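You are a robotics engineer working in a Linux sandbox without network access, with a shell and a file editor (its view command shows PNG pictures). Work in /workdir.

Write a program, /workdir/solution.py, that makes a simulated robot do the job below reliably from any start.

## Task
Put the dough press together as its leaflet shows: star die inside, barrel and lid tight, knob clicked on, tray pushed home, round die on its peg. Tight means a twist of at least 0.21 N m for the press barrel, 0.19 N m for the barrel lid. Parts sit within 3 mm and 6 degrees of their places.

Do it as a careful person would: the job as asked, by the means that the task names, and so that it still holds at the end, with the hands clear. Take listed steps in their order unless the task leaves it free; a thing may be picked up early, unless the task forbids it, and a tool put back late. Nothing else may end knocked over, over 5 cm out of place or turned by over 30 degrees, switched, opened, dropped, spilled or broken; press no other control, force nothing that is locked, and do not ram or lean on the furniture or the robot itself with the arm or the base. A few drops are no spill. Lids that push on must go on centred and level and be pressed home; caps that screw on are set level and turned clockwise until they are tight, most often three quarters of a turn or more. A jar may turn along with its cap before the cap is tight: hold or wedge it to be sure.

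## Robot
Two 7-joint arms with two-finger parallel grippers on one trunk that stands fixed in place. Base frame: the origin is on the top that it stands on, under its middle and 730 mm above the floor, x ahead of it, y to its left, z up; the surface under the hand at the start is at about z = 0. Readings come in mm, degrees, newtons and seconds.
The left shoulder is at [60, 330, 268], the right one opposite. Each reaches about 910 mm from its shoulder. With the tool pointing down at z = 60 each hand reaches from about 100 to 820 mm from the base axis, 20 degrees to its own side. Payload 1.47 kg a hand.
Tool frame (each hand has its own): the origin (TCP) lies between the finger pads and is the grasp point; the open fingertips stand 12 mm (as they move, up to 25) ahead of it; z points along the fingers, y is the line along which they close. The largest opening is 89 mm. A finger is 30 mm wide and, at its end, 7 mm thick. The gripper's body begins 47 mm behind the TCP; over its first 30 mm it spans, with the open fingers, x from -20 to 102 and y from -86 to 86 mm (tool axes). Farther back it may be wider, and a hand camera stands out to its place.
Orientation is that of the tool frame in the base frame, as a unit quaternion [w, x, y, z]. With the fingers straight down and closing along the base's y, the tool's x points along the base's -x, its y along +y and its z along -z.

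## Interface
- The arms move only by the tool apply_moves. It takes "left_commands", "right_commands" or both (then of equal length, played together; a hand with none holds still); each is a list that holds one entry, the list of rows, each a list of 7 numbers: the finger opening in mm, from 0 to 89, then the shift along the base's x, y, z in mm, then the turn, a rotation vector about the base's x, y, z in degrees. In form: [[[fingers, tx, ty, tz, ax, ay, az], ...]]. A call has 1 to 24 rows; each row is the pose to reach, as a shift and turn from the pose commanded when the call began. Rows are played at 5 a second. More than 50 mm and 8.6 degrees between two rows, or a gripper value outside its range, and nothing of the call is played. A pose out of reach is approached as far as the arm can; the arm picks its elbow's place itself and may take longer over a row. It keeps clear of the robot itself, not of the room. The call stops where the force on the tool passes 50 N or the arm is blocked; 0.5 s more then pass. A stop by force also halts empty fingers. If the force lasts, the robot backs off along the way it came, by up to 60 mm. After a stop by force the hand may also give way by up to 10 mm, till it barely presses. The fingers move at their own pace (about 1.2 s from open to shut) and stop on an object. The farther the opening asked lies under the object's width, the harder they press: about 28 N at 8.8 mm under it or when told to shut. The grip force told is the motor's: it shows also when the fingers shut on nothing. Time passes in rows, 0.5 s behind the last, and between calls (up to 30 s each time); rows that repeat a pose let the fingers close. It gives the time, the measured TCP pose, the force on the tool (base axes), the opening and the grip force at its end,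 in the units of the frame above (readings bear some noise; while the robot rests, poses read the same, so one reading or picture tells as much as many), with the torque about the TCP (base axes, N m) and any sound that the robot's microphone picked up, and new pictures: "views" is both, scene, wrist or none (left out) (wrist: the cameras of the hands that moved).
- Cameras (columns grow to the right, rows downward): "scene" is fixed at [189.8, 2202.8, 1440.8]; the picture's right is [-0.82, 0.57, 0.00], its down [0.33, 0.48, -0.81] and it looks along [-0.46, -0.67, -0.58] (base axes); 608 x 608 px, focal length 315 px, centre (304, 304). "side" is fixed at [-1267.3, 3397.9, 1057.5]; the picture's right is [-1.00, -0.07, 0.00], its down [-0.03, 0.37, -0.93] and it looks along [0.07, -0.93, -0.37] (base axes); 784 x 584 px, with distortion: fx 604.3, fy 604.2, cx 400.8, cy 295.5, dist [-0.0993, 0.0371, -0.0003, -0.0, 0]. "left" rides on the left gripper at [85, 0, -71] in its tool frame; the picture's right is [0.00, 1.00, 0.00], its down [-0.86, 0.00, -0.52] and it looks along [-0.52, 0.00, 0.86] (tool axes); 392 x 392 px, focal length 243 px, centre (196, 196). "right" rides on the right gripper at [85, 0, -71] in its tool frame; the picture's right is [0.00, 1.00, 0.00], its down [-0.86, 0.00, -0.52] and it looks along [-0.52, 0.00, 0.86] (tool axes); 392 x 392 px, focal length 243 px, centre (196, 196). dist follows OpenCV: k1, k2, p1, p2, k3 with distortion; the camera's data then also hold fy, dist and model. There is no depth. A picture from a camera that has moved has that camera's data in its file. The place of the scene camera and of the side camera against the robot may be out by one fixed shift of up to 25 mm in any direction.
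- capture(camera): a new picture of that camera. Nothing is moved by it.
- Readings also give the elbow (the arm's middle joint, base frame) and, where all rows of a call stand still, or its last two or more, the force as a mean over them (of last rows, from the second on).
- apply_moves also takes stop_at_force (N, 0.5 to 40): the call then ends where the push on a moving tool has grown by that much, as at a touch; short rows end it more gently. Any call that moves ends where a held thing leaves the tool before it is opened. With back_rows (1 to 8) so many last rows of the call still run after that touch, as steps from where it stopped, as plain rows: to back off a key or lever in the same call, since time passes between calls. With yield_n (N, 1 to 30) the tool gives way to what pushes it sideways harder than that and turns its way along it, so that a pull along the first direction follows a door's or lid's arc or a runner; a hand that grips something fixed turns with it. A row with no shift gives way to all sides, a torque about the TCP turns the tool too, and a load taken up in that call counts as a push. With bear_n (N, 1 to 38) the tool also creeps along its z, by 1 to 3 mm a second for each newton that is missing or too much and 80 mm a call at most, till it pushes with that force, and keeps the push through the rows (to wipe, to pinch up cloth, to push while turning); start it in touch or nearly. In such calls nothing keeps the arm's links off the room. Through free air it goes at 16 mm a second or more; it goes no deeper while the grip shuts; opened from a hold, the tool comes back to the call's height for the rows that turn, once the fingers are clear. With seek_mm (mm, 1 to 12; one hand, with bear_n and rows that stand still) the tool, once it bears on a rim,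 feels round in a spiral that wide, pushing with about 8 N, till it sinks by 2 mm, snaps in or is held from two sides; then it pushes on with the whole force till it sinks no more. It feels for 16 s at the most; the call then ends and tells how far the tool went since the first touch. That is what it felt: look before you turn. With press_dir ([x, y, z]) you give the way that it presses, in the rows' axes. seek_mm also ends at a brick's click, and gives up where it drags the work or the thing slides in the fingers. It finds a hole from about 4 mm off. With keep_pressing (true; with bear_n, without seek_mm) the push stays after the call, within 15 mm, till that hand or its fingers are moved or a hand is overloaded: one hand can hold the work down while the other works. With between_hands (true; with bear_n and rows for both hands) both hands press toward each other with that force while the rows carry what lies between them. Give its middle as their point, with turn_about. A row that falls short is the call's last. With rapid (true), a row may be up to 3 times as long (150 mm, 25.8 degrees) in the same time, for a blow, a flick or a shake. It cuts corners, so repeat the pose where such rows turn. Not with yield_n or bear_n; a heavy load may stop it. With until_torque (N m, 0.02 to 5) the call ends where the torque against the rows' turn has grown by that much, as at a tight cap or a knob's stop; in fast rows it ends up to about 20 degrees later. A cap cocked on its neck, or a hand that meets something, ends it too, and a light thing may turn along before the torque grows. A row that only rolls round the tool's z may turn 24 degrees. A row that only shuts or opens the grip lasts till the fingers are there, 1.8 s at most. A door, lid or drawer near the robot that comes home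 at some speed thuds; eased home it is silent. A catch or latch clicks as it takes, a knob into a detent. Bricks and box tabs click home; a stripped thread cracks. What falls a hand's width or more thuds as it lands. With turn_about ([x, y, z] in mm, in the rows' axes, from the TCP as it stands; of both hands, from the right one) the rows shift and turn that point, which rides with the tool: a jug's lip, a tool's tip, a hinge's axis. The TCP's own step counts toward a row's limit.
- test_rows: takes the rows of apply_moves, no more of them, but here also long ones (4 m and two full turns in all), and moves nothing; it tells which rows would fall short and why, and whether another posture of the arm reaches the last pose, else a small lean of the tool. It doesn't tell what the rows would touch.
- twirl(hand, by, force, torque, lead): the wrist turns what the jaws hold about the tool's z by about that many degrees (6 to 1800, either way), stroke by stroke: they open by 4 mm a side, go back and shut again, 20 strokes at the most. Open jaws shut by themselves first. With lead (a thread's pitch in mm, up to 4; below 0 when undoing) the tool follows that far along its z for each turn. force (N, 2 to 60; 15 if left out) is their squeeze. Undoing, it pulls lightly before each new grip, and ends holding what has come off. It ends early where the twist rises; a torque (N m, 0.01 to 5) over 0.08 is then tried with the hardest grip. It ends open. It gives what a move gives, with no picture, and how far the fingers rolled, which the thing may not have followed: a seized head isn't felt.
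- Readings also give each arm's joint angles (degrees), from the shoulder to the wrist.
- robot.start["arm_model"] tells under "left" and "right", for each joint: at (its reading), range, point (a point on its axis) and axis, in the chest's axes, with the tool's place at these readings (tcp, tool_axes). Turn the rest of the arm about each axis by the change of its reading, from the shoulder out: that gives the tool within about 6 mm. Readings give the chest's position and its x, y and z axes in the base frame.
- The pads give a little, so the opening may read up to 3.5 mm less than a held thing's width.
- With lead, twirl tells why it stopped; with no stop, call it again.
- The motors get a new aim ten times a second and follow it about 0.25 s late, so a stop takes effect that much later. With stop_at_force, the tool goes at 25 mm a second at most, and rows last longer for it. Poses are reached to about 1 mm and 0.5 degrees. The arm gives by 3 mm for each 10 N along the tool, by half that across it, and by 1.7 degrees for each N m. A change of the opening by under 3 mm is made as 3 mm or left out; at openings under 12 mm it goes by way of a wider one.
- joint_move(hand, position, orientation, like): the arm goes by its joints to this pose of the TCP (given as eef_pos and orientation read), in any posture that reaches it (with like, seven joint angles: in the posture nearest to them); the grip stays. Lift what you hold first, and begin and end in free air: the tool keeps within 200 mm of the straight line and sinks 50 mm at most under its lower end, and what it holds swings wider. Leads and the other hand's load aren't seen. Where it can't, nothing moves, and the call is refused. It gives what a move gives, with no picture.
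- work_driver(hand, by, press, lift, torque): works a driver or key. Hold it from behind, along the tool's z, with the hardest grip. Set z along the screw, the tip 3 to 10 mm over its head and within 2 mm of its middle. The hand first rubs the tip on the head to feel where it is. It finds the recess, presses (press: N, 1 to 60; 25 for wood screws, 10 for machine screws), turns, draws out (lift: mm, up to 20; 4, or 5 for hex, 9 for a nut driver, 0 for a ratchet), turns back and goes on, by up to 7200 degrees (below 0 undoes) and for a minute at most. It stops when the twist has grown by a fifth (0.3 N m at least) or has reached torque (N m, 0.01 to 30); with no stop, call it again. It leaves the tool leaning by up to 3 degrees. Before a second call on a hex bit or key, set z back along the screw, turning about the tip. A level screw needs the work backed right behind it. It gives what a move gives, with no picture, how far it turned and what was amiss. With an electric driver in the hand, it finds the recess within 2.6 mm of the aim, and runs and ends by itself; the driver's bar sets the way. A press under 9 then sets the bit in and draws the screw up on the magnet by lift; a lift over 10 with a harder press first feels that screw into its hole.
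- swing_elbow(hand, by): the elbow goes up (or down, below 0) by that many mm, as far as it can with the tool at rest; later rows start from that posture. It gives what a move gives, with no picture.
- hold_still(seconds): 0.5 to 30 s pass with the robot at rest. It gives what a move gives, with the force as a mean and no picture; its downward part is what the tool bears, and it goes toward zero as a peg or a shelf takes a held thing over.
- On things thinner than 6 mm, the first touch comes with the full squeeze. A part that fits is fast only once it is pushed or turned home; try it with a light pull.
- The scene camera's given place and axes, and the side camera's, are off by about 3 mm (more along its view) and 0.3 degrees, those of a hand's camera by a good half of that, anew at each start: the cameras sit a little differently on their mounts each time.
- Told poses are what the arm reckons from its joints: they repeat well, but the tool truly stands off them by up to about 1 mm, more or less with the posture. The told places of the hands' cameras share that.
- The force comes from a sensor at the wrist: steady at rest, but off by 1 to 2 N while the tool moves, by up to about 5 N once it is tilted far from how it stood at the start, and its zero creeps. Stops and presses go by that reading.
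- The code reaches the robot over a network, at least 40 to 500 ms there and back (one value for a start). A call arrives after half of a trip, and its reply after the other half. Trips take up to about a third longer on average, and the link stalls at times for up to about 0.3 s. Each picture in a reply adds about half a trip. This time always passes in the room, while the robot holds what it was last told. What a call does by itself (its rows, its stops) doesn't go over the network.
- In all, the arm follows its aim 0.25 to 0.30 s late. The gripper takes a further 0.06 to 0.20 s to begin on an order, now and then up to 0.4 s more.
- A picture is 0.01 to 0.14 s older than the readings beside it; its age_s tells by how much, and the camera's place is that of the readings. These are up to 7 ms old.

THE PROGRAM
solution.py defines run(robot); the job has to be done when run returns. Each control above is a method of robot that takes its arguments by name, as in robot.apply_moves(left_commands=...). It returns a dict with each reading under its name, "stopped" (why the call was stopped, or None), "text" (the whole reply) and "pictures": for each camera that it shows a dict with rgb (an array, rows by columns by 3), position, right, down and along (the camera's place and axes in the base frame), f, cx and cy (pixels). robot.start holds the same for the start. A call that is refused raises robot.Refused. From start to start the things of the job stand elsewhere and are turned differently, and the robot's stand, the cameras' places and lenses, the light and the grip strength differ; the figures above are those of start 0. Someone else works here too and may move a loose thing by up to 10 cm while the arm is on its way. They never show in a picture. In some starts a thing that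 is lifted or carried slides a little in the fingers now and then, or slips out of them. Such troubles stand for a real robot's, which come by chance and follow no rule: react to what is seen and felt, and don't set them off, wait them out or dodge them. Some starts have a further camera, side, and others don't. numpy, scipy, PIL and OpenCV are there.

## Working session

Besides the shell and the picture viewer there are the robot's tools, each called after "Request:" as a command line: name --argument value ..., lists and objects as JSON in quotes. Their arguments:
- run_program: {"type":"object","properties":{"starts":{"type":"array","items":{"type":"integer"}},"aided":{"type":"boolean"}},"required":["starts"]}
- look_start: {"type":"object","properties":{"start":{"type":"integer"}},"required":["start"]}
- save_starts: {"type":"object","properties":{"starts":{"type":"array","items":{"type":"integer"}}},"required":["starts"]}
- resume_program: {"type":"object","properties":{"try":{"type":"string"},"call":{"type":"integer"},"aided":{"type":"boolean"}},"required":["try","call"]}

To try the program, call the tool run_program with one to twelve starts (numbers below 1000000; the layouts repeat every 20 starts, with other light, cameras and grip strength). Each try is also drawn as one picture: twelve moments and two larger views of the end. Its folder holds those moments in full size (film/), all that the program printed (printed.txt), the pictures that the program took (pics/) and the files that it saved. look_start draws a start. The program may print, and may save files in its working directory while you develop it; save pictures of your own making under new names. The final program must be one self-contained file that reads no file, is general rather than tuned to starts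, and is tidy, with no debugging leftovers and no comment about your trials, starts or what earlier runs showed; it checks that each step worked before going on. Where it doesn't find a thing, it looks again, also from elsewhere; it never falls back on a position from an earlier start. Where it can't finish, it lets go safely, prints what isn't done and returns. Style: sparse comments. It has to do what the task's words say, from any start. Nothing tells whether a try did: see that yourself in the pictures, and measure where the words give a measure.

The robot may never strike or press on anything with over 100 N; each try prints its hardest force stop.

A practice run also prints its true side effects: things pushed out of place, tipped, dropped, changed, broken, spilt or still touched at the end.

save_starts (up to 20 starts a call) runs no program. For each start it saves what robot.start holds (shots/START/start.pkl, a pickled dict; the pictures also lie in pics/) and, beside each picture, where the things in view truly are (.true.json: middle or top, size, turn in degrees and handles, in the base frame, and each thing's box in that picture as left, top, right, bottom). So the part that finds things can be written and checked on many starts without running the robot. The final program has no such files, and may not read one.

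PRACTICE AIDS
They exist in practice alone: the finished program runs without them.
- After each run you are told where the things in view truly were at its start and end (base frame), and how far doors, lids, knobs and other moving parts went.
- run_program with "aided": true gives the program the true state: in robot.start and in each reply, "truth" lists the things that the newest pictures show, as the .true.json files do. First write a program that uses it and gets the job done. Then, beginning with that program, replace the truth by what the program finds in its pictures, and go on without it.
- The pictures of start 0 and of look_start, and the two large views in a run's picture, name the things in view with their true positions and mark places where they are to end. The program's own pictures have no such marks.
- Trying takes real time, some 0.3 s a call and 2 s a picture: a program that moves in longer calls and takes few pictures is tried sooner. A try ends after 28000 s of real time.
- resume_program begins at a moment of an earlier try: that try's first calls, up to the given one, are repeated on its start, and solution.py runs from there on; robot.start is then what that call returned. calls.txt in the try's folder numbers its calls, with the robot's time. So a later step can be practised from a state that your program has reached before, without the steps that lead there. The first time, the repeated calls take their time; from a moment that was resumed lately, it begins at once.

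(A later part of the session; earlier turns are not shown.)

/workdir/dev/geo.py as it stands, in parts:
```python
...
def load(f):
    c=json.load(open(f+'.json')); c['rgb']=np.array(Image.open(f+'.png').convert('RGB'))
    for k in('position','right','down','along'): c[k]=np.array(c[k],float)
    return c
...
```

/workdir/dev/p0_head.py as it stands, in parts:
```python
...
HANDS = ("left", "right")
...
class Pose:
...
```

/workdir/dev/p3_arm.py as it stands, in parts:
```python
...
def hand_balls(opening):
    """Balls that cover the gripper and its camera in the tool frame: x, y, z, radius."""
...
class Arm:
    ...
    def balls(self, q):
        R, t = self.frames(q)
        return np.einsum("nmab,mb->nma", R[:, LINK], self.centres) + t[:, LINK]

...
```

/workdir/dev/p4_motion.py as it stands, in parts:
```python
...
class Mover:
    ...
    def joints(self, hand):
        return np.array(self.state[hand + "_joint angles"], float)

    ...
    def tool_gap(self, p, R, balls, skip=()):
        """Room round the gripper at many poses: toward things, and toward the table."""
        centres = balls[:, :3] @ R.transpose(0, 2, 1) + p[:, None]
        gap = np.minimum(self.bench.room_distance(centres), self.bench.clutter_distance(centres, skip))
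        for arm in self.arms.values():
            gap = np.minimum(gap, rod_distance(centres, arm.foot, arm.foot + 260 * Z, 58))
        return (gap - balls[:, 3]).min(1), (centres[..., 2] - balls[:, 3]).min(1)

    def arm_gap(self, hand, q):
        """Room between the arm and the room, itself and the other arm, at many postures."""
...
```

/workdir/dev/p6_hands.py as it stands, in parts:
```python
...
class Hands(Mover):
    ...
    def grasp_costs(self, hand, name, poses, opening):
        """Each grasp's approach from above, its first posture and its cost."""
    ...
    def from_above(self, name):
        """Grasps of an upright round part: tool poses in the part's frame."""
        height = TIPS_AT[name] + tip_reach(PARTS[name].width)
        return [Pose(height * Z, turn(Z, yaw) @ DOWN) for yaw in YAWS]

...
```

View /workdir/v/a.png

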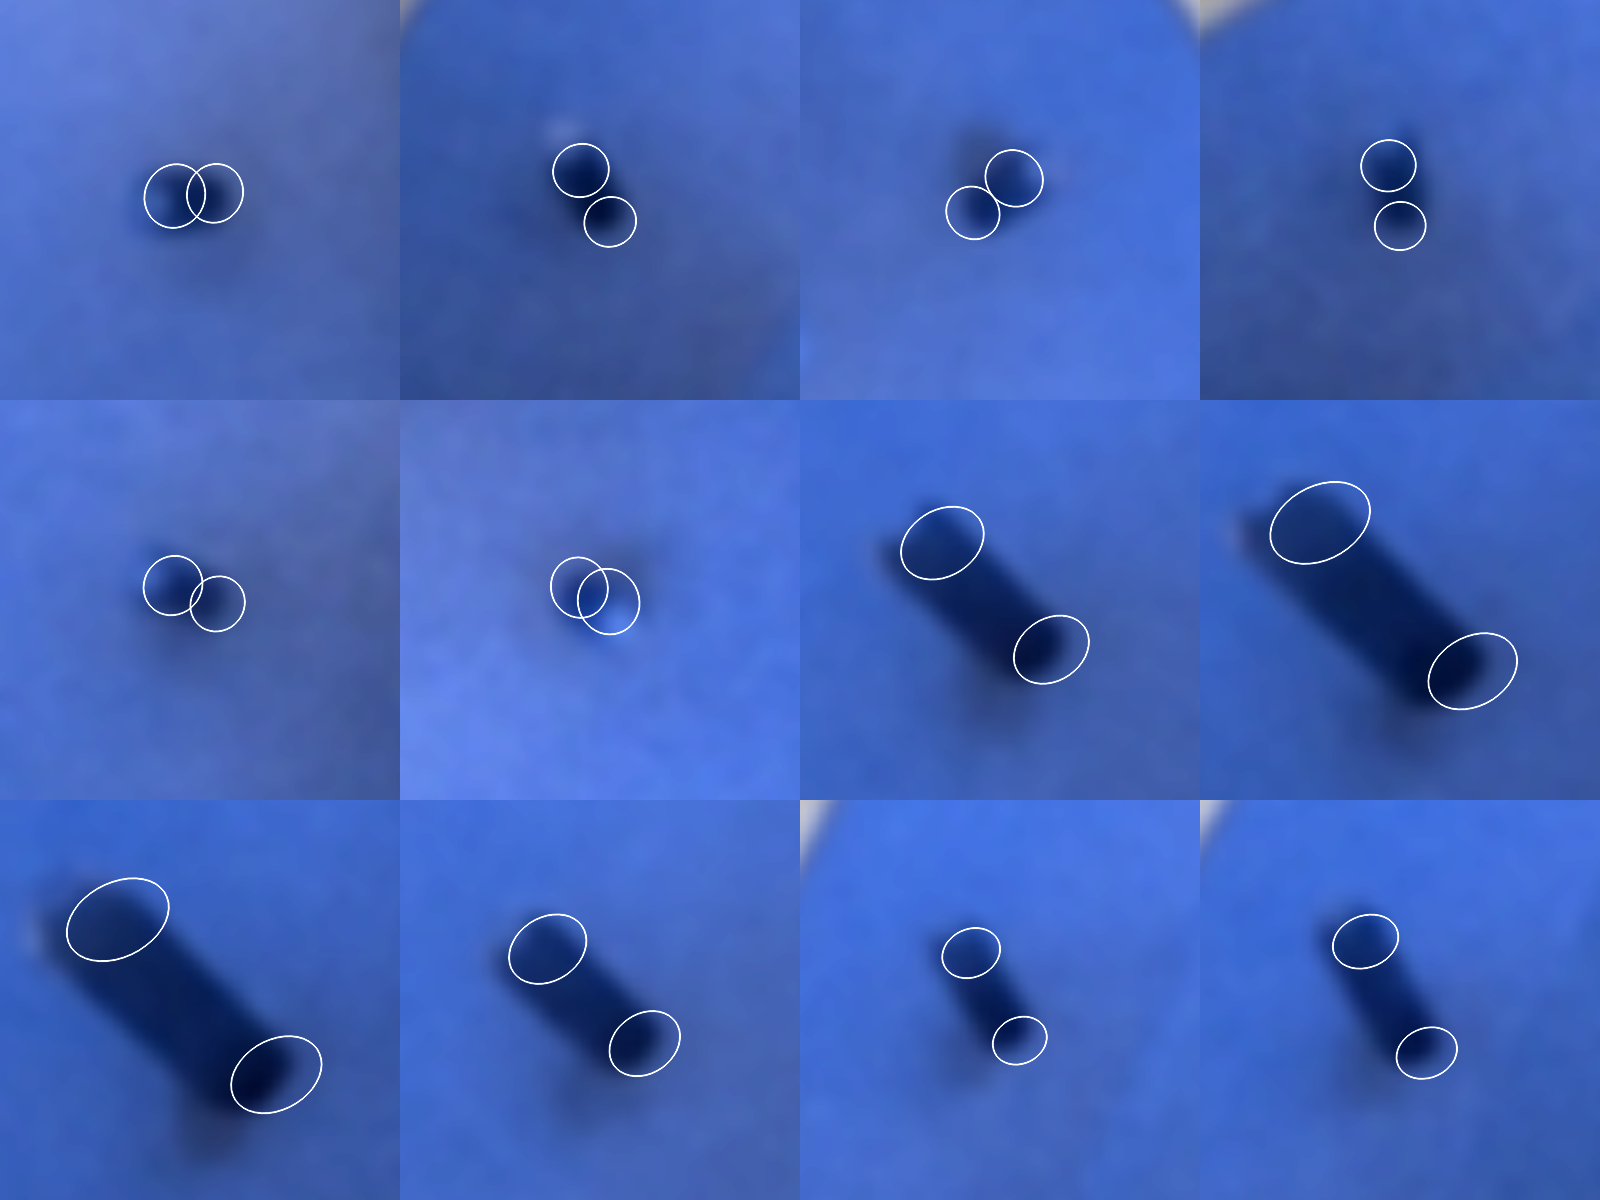

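```bash
cd /workdir && grep -n "" runs/005_start1/printed.txt | sed -n '45,135p' | cut -c1-175; sed -n 55,66p runs/005_start1/calls.txt | cut -c1-300
```

```text
45:48 shot10 right look<pick<put
46:49 t86.0 r grip<pick<put  p[233.2 148.2  27.8] tilt0.0 F[ 0.1 -0.1  0.2] M[0.02, 0.03, 0.01] w43.2/27.8 q[68, 25, 2, 120, -1, 35, 71]
47:51 shot11 right look<pick<put
48:52 t90.0 r line<go<rise<pick<put  p[233.3 148.2 181.1] tilt0.0 F[ 0.  -0.4 -0.1] M[0.05, 0.02, 0.0] w43.2/27.7 q[67, 10, 3, 113, -1, 57, 70]
49:53 t92.3 r travel<carry_to<put  p[373.3  31.6 183.2] tilt0.2 F[ 0.1 -0.2 -0.1] M[0.04, 0.03, 0.01] w43.2/27.5 q[55, 4, -6, 119, 0, 56, 64] like-err6
50:54 t94.3 r line<go<carry_to<put  p[372.9  30.  158.9] tilt0.2 F[ 0.1 -0.3 -0.1] M[0.04, 0.02, 0.01] w43.2/27.4 q[54, 6, -6, 122, 1, 52, 63]
51:56 shot12 right look<put
52:stand now [373.8  30.7   0.9]
53:57 t97.7 r line<trim<put  p[373.1  31.3 118.5] tilt0.2 F[ 0.  -0.6  0. ] M[0.08, 0.01, 0.01] w43.2/27.6 q[54, 10, -5, 124, 1, 46, 63]
54:58 t99.0 r line<trim<put  p[373.4  31.3 118.6] tilt0.4 F[ 0.  -0.4  0. ] M[0.05, 0.01, 0.0] w43.2/28.3 q[54, 10, -5, 124, 1, 46, 63]
55:59 t100.5 r line<trim<put  p[373.4  31.2 119.2] tilt0.2 F[ 0.1 -0.2  0. ] M[0.02, 0.02, 0.0] w43.2/28.2 q[54, 10, -5, 124, 1, 46, 63]
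56:61 shot13 right look<put
57:62 t104.0 r line<put {'stop_at_force': 6} p[373.5  31.  114.6] tilt0.2 F[ 0.1 -0.1 -0.1] M[0.0, 0.02, 0.0] w43.2/27.7 q[54, 10, -5, 124, 2, 46, 63] !! stopped in row 5 (rig
58:FOOT star die [373.2  31.1  86.8] seat [373.   31.1  82. ]
59:64 shot14 right look<put
60:65 t107.3 r grip<let_go<off  p[372.9  30.6 114.8] tilt0.1 F[ 0.  -0.2  0. ] M[0.03, 0.02, 0.0] w57.1/0.1 q[54, 10, -5, 125, 1, 45, 63]
61:66 t108.9 r line<go<off  p[373.6  30.6 175.3] tilt0.1 F[ 0.2 -0.2  0. ] M[0.03, 0.03, 0.0] w57.1/0.1 q[54, 5, -5, 120, 0, 55, 64]
62:68 shot15 right look<off
63:star die {'name': 'star die', 'centre': [372.0, 31.0, 92.0], 'size': [43.0, 43.0, 12.0], 'yaw': 99.0, 'tilt': 5, 'foot_top_z': [83.0, 100.0]}
64:left [100.  100.  100.    9.3 100.    2.2   2.6   1.9   0.6   0.6]
65:right [100.  100.  100.    1.1 100.    0.9   0.    0.5   0.    0.2]
66:69 t113.7 r grip<pick<stand_up  p[373.6  30.7 175. ] tilt0.1 F[ 0.  -0.1  0. ] M[0.01, 0.01, 0.0] w65.3/0.0 q[54, 5, -5, 120, 0, 55, 64]
67:70 t115.7 r travel<pick<stand_up  p[257.1 -84.1 190.3] tilt13.4 F[ 0.4  0.1 -0.5] M[-0.04, 0.07, -0.01] w65.3/0.0 q[44, -18, 11, 140, -3, 70, 11] like-err0
68:71 t117.7 r travel<pick<stand_up  p[ 193.9 -237.3  178.2] tilt35.0 F[ 1.   1.  -0.7] M[-0.21, 0.13, -0.08] w65.3/0.0 q[36, -40, 24, 159, -7, 85, -41] like-err1
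69:73 shot16 right look<still_there<pick<stand_up
70:74 t121.3 r line<go<pick<stand_up  p[ 192.8 -238.6   98.3] tilt34.7 F[ 0.8  0.8 -0.9] M[-0.2, 0.1, -0.06] w65.3/0.0 q[35, -30, 28, 167, -8, 68, -34]
71:76 shot17 right look<still_there<pick<stand_up
72:77 t124.5 r line<trim<pick<stand_up  p[ 194.4 -237.5   93.5] tilt35.2 F[ 0.7  0.7 -0.9] M[-0.18, 0.1, -0.06] w65.3/0.1 q[34, -28, 29, 167, -9, 67, -33]
73:78 t125.9 r line<trim<pick<stand_up  p[ 193.4 -238.7   93.4] tilt35.2 F[ 1.1  0.8 -1.2] M[-0.21, 0.14, -0.09] w65.3/0.2 q[34, -28, 29, 167, -9, 67, -33]
74:79 t129.3 r line<pick<stand_up {'stop_at_force': 8} p[ 193.  -238.6   33.2] tilt34.8 F[ 0.7  0.9 -1. ] M[-0.22, 0.1, -0.05] w65.3/0.0 q[29, -12, 32, 169, -17, 52, -23]
75:80 t130.7 r line<trim<pick<stand_up  p[ 194.2 -238.8   33.2] tilt34.8 F[ 0.8  0.7 -0.9] M[-0.19, 0.11, -0.06] w65.3/0.0 q[28, -12, 32, 169, -17, 52, -23]
76:81 t132.0 r line<trim<pick<stand_up  p[ 193.  -237.6   34.4] tilt35.3 F[ 1.   0.7 -0.9] M[-0.19, 0.12, -0.08] w65.3/0.1 q[29, -12, 33, 168, -17, 52, -22]
77:82 t133.4 r line<trim<pick<stand_up  p[ 193.3 -238.6   32.9] tilt34.9 F[ 0.9  0.6 -1. ] M[-0.17, 0.12, -0.07] w65.3/0.0 q[29, -12, 32, 169, -17, 52, -22]
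78:84 shot18 right look<pick<stand_up
79:85 t137.0 r grip<pick<stand_up  p[ 193.3 -238.5   33. ] tilt34.9 F[ 0.4  0.8 -0.6] M[-0.17, 0.1, -0.05] w46.9/28.3 q[29, -12, 32, 169, -17, 52, -22]
80:87 shot19 right look<pick<stand_up
81:88 t141.1 r line<go<rise<pick<stand_up  p[ 193.2 -238.7  185.3] tilt35.0 F[ 0.8  0.9 -1.5] M[-0.18, 0.1, -0.06] w46.9/27.5 q[37, -42, 24, 159, -8, 87, -42]
82:spot [ 400. -440.   -0.] 5
83:89 t143.6 r travel<stand_up  p[ 282.7 -250.   211. ] tilt49.4 F[ 1.3  0.5 -2.4] M[-0.25, 0.23, -0.1] w46.9/28.4 q[44, -7, -4, 133, -18, 100, 25] like-err3
84:90 t146.0 r travel<stand_up  p[ 399.5 -340.8  247.6] tilt78.0 F[ 1.9  0.7 -2.6] M[-0.29, 0.23, -0.15] w46.9/28.4 q[56, 28, -37, 106, -30, 114, 93] like-err1
85:91 t147.8 r travel<stand_up  p[ 406.4 -437.1  215.3] tilt60.2 F[ 1.1 -0.2 -2.4] M[-0.14, 0.29, -0.09] w46.9/27.8 q[46, 32, -54, 103, -13, 104, 138] like-err2
86:93 shot20 right look<stand_up
87:94 t151.8 r line<go<stand_up  p[ 405.3 -436.6   74.1] tilt59.8 F[ 1.1 -0.3 -2.4] M[-0.12, 0.28, -0.11] w46.9/28.2 q[40, 47, -46, 107, -3, 88, 140]
88:96 shot21 right look<stand_up
89:97 t156.4 r line<stand_up {'stop_at_force': 5} p[ 406.  -436.6   59.1] tilt60.3 F[ 1.2 -0.3 -1. ] M[-0.16, 0.32, -0.13] w46.9/27.5 q[39, 49, -45, 106, -2, 87, 141] !! stopp
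90:98 t158.0 r grip<let_go<stand_up  p[ 406.  -436.6   59.1] tilt60.4 F[ 1.3 -0.1 -1.5] M[-0.13, 0.28, -0.1] w68.7/0.0 q[39, 49, -45, 106, -2, 87, 141]
91:99 t159.6 r line<go<stand_up  p[ 446.8 -412.4   96.6] tilt60.3 F[ 1.3 -0.3 -1.9] M[-0.13, 0.32, -0.12] w68.7/0.1 q[38, 50, -45, 95, -2, 97, 140]
92:101 shot22 right look<stand_up
93:102 t162.8 r grip<pick<put  p[ 446.8 -412.5   96.5] tilt60.3 F[ 1.3 -0.3 -1.8] M[-0.14, 0.32, -0.11] w64.9/0.0 q[38, 50, -45, 95, -2, 97, 140]
94:103 t164.6 r line<go<rise<travel<pick  p[ 447.1 -412.7  172. ] tilt60.3 F[ 1.2 -0.5 -1.9] M[-0.12, 0.32, -0.14] w64.9/0.0 q[40, 43, -49, 93, -6, 105, 138]
95:104 t167.1 r travel<pick<put  p[ 555.5 -383.9  397.2] tilt45.5 F[ 1.2  0.7 -1.6] M[-0.26, 0.21, -0.07] w64.9/0.0 q[48, 29, -53, 71, -21, 105, 128] like-err0
96:105 t169.6 r travel<pick<put  p[ 540.3 -407.5  322.6] tilt12.5 F[ 0.5 -0.5 -0.9] M[0.05, 0.1, -0.01] w64.9/0.1 q[10, 9, -16, 90, -6, 90, 122] like-err1
97:106 t171.4 r travel<pick<put  p[ 513.9 -359.3  354.7] tilt7.7 F[-0.2 -0.4  0.6] M[0.06, -0.01, 0.02] w64.9/0.1 q[-31, -11, 23, 109, 8, 75, 115] like-err1
98:107 t173.1 r travel<pick<put  p[ 497.3 -361.7  264.4] tilt13.2 F[0.4 0.5 0. ] M[-0.07, 0.07, -0.01] w64.9/0.1 q[-67, -30, 58, 128, 20, 59, 109] like-err1
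99:108 t174.5 r travel<pick<put  p[ 399.6 -440.1  174.5] tilt0.2 F[ 0.2 -0.2 -0.2] M[0.03, 0.03, 0.01] w64.9/0.0 q[-75, -30, 53, 143, 28, 60, 109] like-err2
100:110 shot23 right look<still_there<pick<put
101:111 t177.6 r line<go<pick<put  p[ 400.8 -438.4  150.5] tilt0.1 F[-0.1  0.   0. ] M[0.0, -0.01, 0.02] w64.9/0.0 q[-76, -27, 56, 145, 28, 54, 110]
102:113 shot24 right look<still_there<pick<put
103:114 t180.9 r line<trim<pick<put  p[ 400.8 -439.9  145.2] tilt0.4 F[-0.1 -0.2  0. ] M[0.03, 0.0, 0.02] w64.9/0.1 q[-76, -27, 57, 146, 28, 53, 110]
104:115 t182.3 r line<trim<pick<put  p[ 400.9 -439.8  144.9] tilt0.1 F[ 0.1 -0.3 -0.1] M[0.05, 0.02, 0.01] w64.9/0.0 q[-76, -26, 57, 146, 28, 53, 110]
105:116 t183.7 r line<trim<pick<put  p[ 400.7 -438.6  144.7] tilt0.3 F[ 0.1 -0.3 -0.1] M[0.04, 0.02, 0.01] w64.9/0.0 q[-76, -27, 57, 146, 28, 53, 110]
106:117 t187.1 r line<pick<put {'stop_at_force': 8} p[ 400.9 -439.1   84.9] tilt0.5 F[-0.2 -0.2 -0.2] M[0.02, -0.02, 0.01] w64.9/0.0 q[-84, -17, 69, 150, 25, 38, 113]
107:118 t188.5 r line<trim<pick<put  p[ 400.5 -440.    85.2] tilt0.3 F[-0.2 -0.2 -0.1] M[0.03, -0.03, 0.01] w64.9/0.2 q[-85, -16, 69, 150, 25, 39, 114]
108:119 t189.9 r line<trim<pick<put  p[ 401.3 -438.8   85.4] tilt0.2 F[ 0.  -0.5 -0.1] M[0.07, 0.02, 0.01] w64.9/0.1 q[-84, -16, 69, 150, 25, 39, 114]
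109:120 t191.3 r line<trim<pick<put  p[ 400.2 -439.    85.3] tilt0.2 F[ 0.1 -0.2 -0.2] M[0.03, 0.03, 0.01] w64.9/0.0 q[-84, -17, 69, 150, 25, 39, 114]
110:122 shot25 right look<pick<put
111:123 t194.8 r grip<pick<put  p[ 400.3 -439.    85.4] tilt0.2 F[ 0.3 -0.6  0.2] M[0.06, 0.03, 0.02] w46.9/28.2 q[-84, -17, 69, 150, 25, 39, 114]
112:125 shot26 right look<pick<put
113:126 t198.9 r line<go<rise<pick<put  p[ 399.9 -439.9  238.6] tilt0.1 F[ 0.1 -0.4 -1. ] M[0.06, 0.02, 0.01] w46.9/27.8 q[-74, -35, 47, 136, 26, 71, 109]
114:127 t200.8 r travel<carry_to<put  p[ 451.5 -288.7  277.3] tilt5.3 F[-0.2 -0.1 -0.5] M[0.04, -0.03, 0.01] w46.9/28.1 q[-32, -22, 30, 128, 17, 69, 85] like-err1
115:128 t202.6 r travel<carry_to<put  p[ 444.3 -129.1  274.4] tilt5.9 F[-0.1 -0.4 -0.5] M[0.06, 0.0, 0.02] w46.9/27.3 q[8, -11, 16, 121, 9, 67, 59] like-err0
116:129 t204.3 r travel<carry_to<put  p[373.7  31.2 240.1] tilt0.1 F[-0.2 -0.4 -0.7] M[0.06, -0.02, 0.02] w46.9/28.0 q[42, 1, 7, 114, 0, 65, 34] like-err7
117:130 t205.5 r line<go<carry_to<put  p[372.6  30.5 226.1] tilt0.2 F[-0.2 -0.4 -0.7] M[0.05, 0.0, 0.02] w46.9/27.5 q[42, 2, 7, 115, 0, 63, 35]
118:132 shot27 right look<put
119:stand now [373.8  31.    1.7]
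120:133 t208.9 r line<trim<put  p[373.4  31.3 186.4] tilt0.2 F[ 0.  -0.1 -0.8] M[0.01, 0.0, 0.02] w46.9/27.3 q[42, 4, 7, 119, 0, 57, 34]
121:134 t210.4 r line<trim<put  p[373.4  29.9 186.1] tilt0.2 F[-0.1 -0.1 -0.9] M[0.01, 0.0, 0.02] w46.9/27.5 q[42, 4, 7, 119, 0, 57, 34]
122:135 t211.8 r line<trim<put  p[373.3  31.4 187. ] tilt0.2 F[ 0.3 -0.2 -0.8] M[0.02, 0.05, 0.02] w46.9/28.3 q[42, 4, 7, 119, 0, 57, 34]
123:137 shot28 right look<put
124:138 t216.4 r line<put {'stop_at_force': 6} p[373.8  31.6 171.6] tilt0.2 F[ 0.2 -0.2 -0.9] M[0.02, 0.03, 0.02] w46.9/28.2 q[42, 5, 7, 120, -1, 54, 35] !! stopped in row 11 
125:FOOT press barrel [373.5  31.7  86.2] seat [373.   31.1  76. ]
126:140 shot29 right look<put
127:141 t281.5 r  {'by': 1200, 'force': 15, 'torque': 0.3, 'lead': 3} p[369.8  30.4 165.8] tilt0.6 F[ 0.2 -0.2 -0.3] M[0.01, 0.04, 0.02] w70.0/0.2 q[33, 5, 17, 122, -1, 53, 92
128:142 t283.1 r grip<let_go<off  p[369.8  30.4 165.8] tilt0.6 F[ 0.2  0.  -0.2] M[-0.02, 0.04, 0.01] w84.0/0.1 q[33, 5, 17, 122, -1, 53, 92]
129:143 t284.7 r line<go<off  p[370.3  30.  226.1] tilt0.6 F[ 0.  -0.3 -0.2] M[0.03, 0.02, 0.02] w84.0/0.1 q[32, 1, 17, 116, 0, 62, 91]
130:145 shot30 right look<off
131:press barrel {'name': 'press barrel', 'centre': [370.0, 30.0, 127.0], 'size': [60.0, 60.0, 105.0], 'yaw': 77.0, 'tilt': 0, 'foot_top_z': [75.0, 180.0]}
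132:cpu 11 calls 145
133:Traceback (most recent call last):
134:  File "<frozen runpy>", line 203, in _run_module_as_main
135:  File "<frozen runpy>", line 88, in _run_code
55 95.5 s hold_still
56 95.8 s capture
57 97.7 s apply_moves
58 99.0 s apply_moves
59 100.5 s apply_moves
60 101.7 s hold_still
61 102.0 s capture
62 104.0 s apply_moves
63 105.3 s hold_still
64 105.5 s capture
65 107.3 s apply_moves
66 108.9 s apply_moves
```

```bash
cd /workdir && cat > /tmp/a.py <<'E'
exec(open('/workdir/dev/common.py').read())
S=pickle.load(open('runs/005_start1/shots.pkl','rb'))
st=pickle.load(open('shots/1/start.pkl','rb'))
class R: start=st
h=Hands(R); s=S[30]; h.state.update(s['st']); h.bench.stand=Pose(*s['stand']); h.bench.parts={n:Pose(*p) for n,p in s['parts'].items()}
print({n:p.p for n,p in h.bench.parts.items()}, h.joints('left'))
g=h.from_above('plunger')
for hand in HANDS:
    poses=[h.bench.parts['plunger']*x for x in g]
    hov,q,c=h.grasp_costs(hand,'plunger',poses,40); print(hand,c.round(0)); print(h.arm_gap(hand,q).round(0)); print(q[::4].round(0))
    print(h.tool_gap(np.array([t.p for t in poses]),np.array([t.R for t in poses]),hand_balls(40),('plunger',))[0].round(0))
print(h.arms['left'].balls(h.joints('left'))[0].round(0)[[2,5,8,9,11,15,19]])
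E
python3 /tmp/a.py; ls runs/005_start1/film
```

```text
{'palm knob': array([ 317.3 , -184.58,    0.  ]), 'plunger': array([118.57, 135.99,   0.  ]), 'round die': array([209.11, -48.04,   0.  ]), 'barrel lid': array([ 465.6 , -138.52,    0.  ]), 'catch tray': array([378.75, 384.81,   0.  ]), 'star die': array([373.18,  31.17,  87.  ]), 'press barrel': array([373.32,  31.72,  86.5 ])} [ -35.5  -45.2    0.2  110.2    0.1  114.9 -120.4]
left [108. 108. 108. 108. 109. 109. 109. 110. 109. 109. 108. 108. 108. 108. 108. 108. 108. 108. 108. 108. 108. 108. 108. 108.]
[67. 65. 66. 71. 79. 61. 55. 49. 54. 67. 65. 74. 67. 65. 66. 70. 79. 90. 83. 79. 79. 84. 84. 74.]
[[  73.  -58.    0.  168.    0.   71.   73.]
 [  73.  -58.    0.  168.    0.   71.  133.]
 [ 139.  -87.  -55.  163.  -52.   99. -114.]
 [  73.  -58.    0.  168.    0.   71. -107.]
 [  73.  -58.    0.  168.    0.   71.  -47.]
 [  73.  -58.    0.  168.    0.   71.   13.]]
[79. 76. 78. 85. 73. 52. 37. 30. 34. 48. 67. 88. 78. 59. 47. 45. 53. 70. 75. 73. 74. 80. 83. 88.]
right [116. 116. 114. 111. 116. 124. 129. 128. 122. 118. 113. 116. 117. 117. 115. 112. 113. 219. 220. 116. 114. 113. 112. 115.]
[-27. -26. -20. -10. -26. -48. -61. -57. -42. -32. -15. -23. -27. -26. -20. -10.  -5. -13. -17. -21. -21. -18. -15. -23.]
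[[  83.    3.    0.  122.    0.   55.   83.]
 [  83.    3.    0.  122.    0.   55.   23.]
 [  83.    3.    0.  122.    0.   55.  -37.]
 [  83.    3.    0.  122.    0.   55.  -97.]
 [  83.    3.    0.  122.    0.   55. -157.]
 [  83.    3.    0.  122.    0.   55.  143.]]
[79. 76. 78. 85. 73. 52. 37. 30. 34. 48. 67. 88. 78. 59. 47. 45. 53. 70. 75. 73. 74. 80. 83. 88.]
[[ 110.  261.  267.]
 [ -22.  259.  375.]
 [ -70.  219.  511.]
 [-123.  291.  512.]
 [ -72.  321.  597.]
 [  52.  324.  672.]
 [ 148.  391.  726.]]
00_0s.png
01_19s.png
02_30s.png
03_48s.png
04_68s.png
05_87s.png
06_100s.png
07_121s.png
08_146s.png
09_176s.png
10_199s.png
11_286s.png
```

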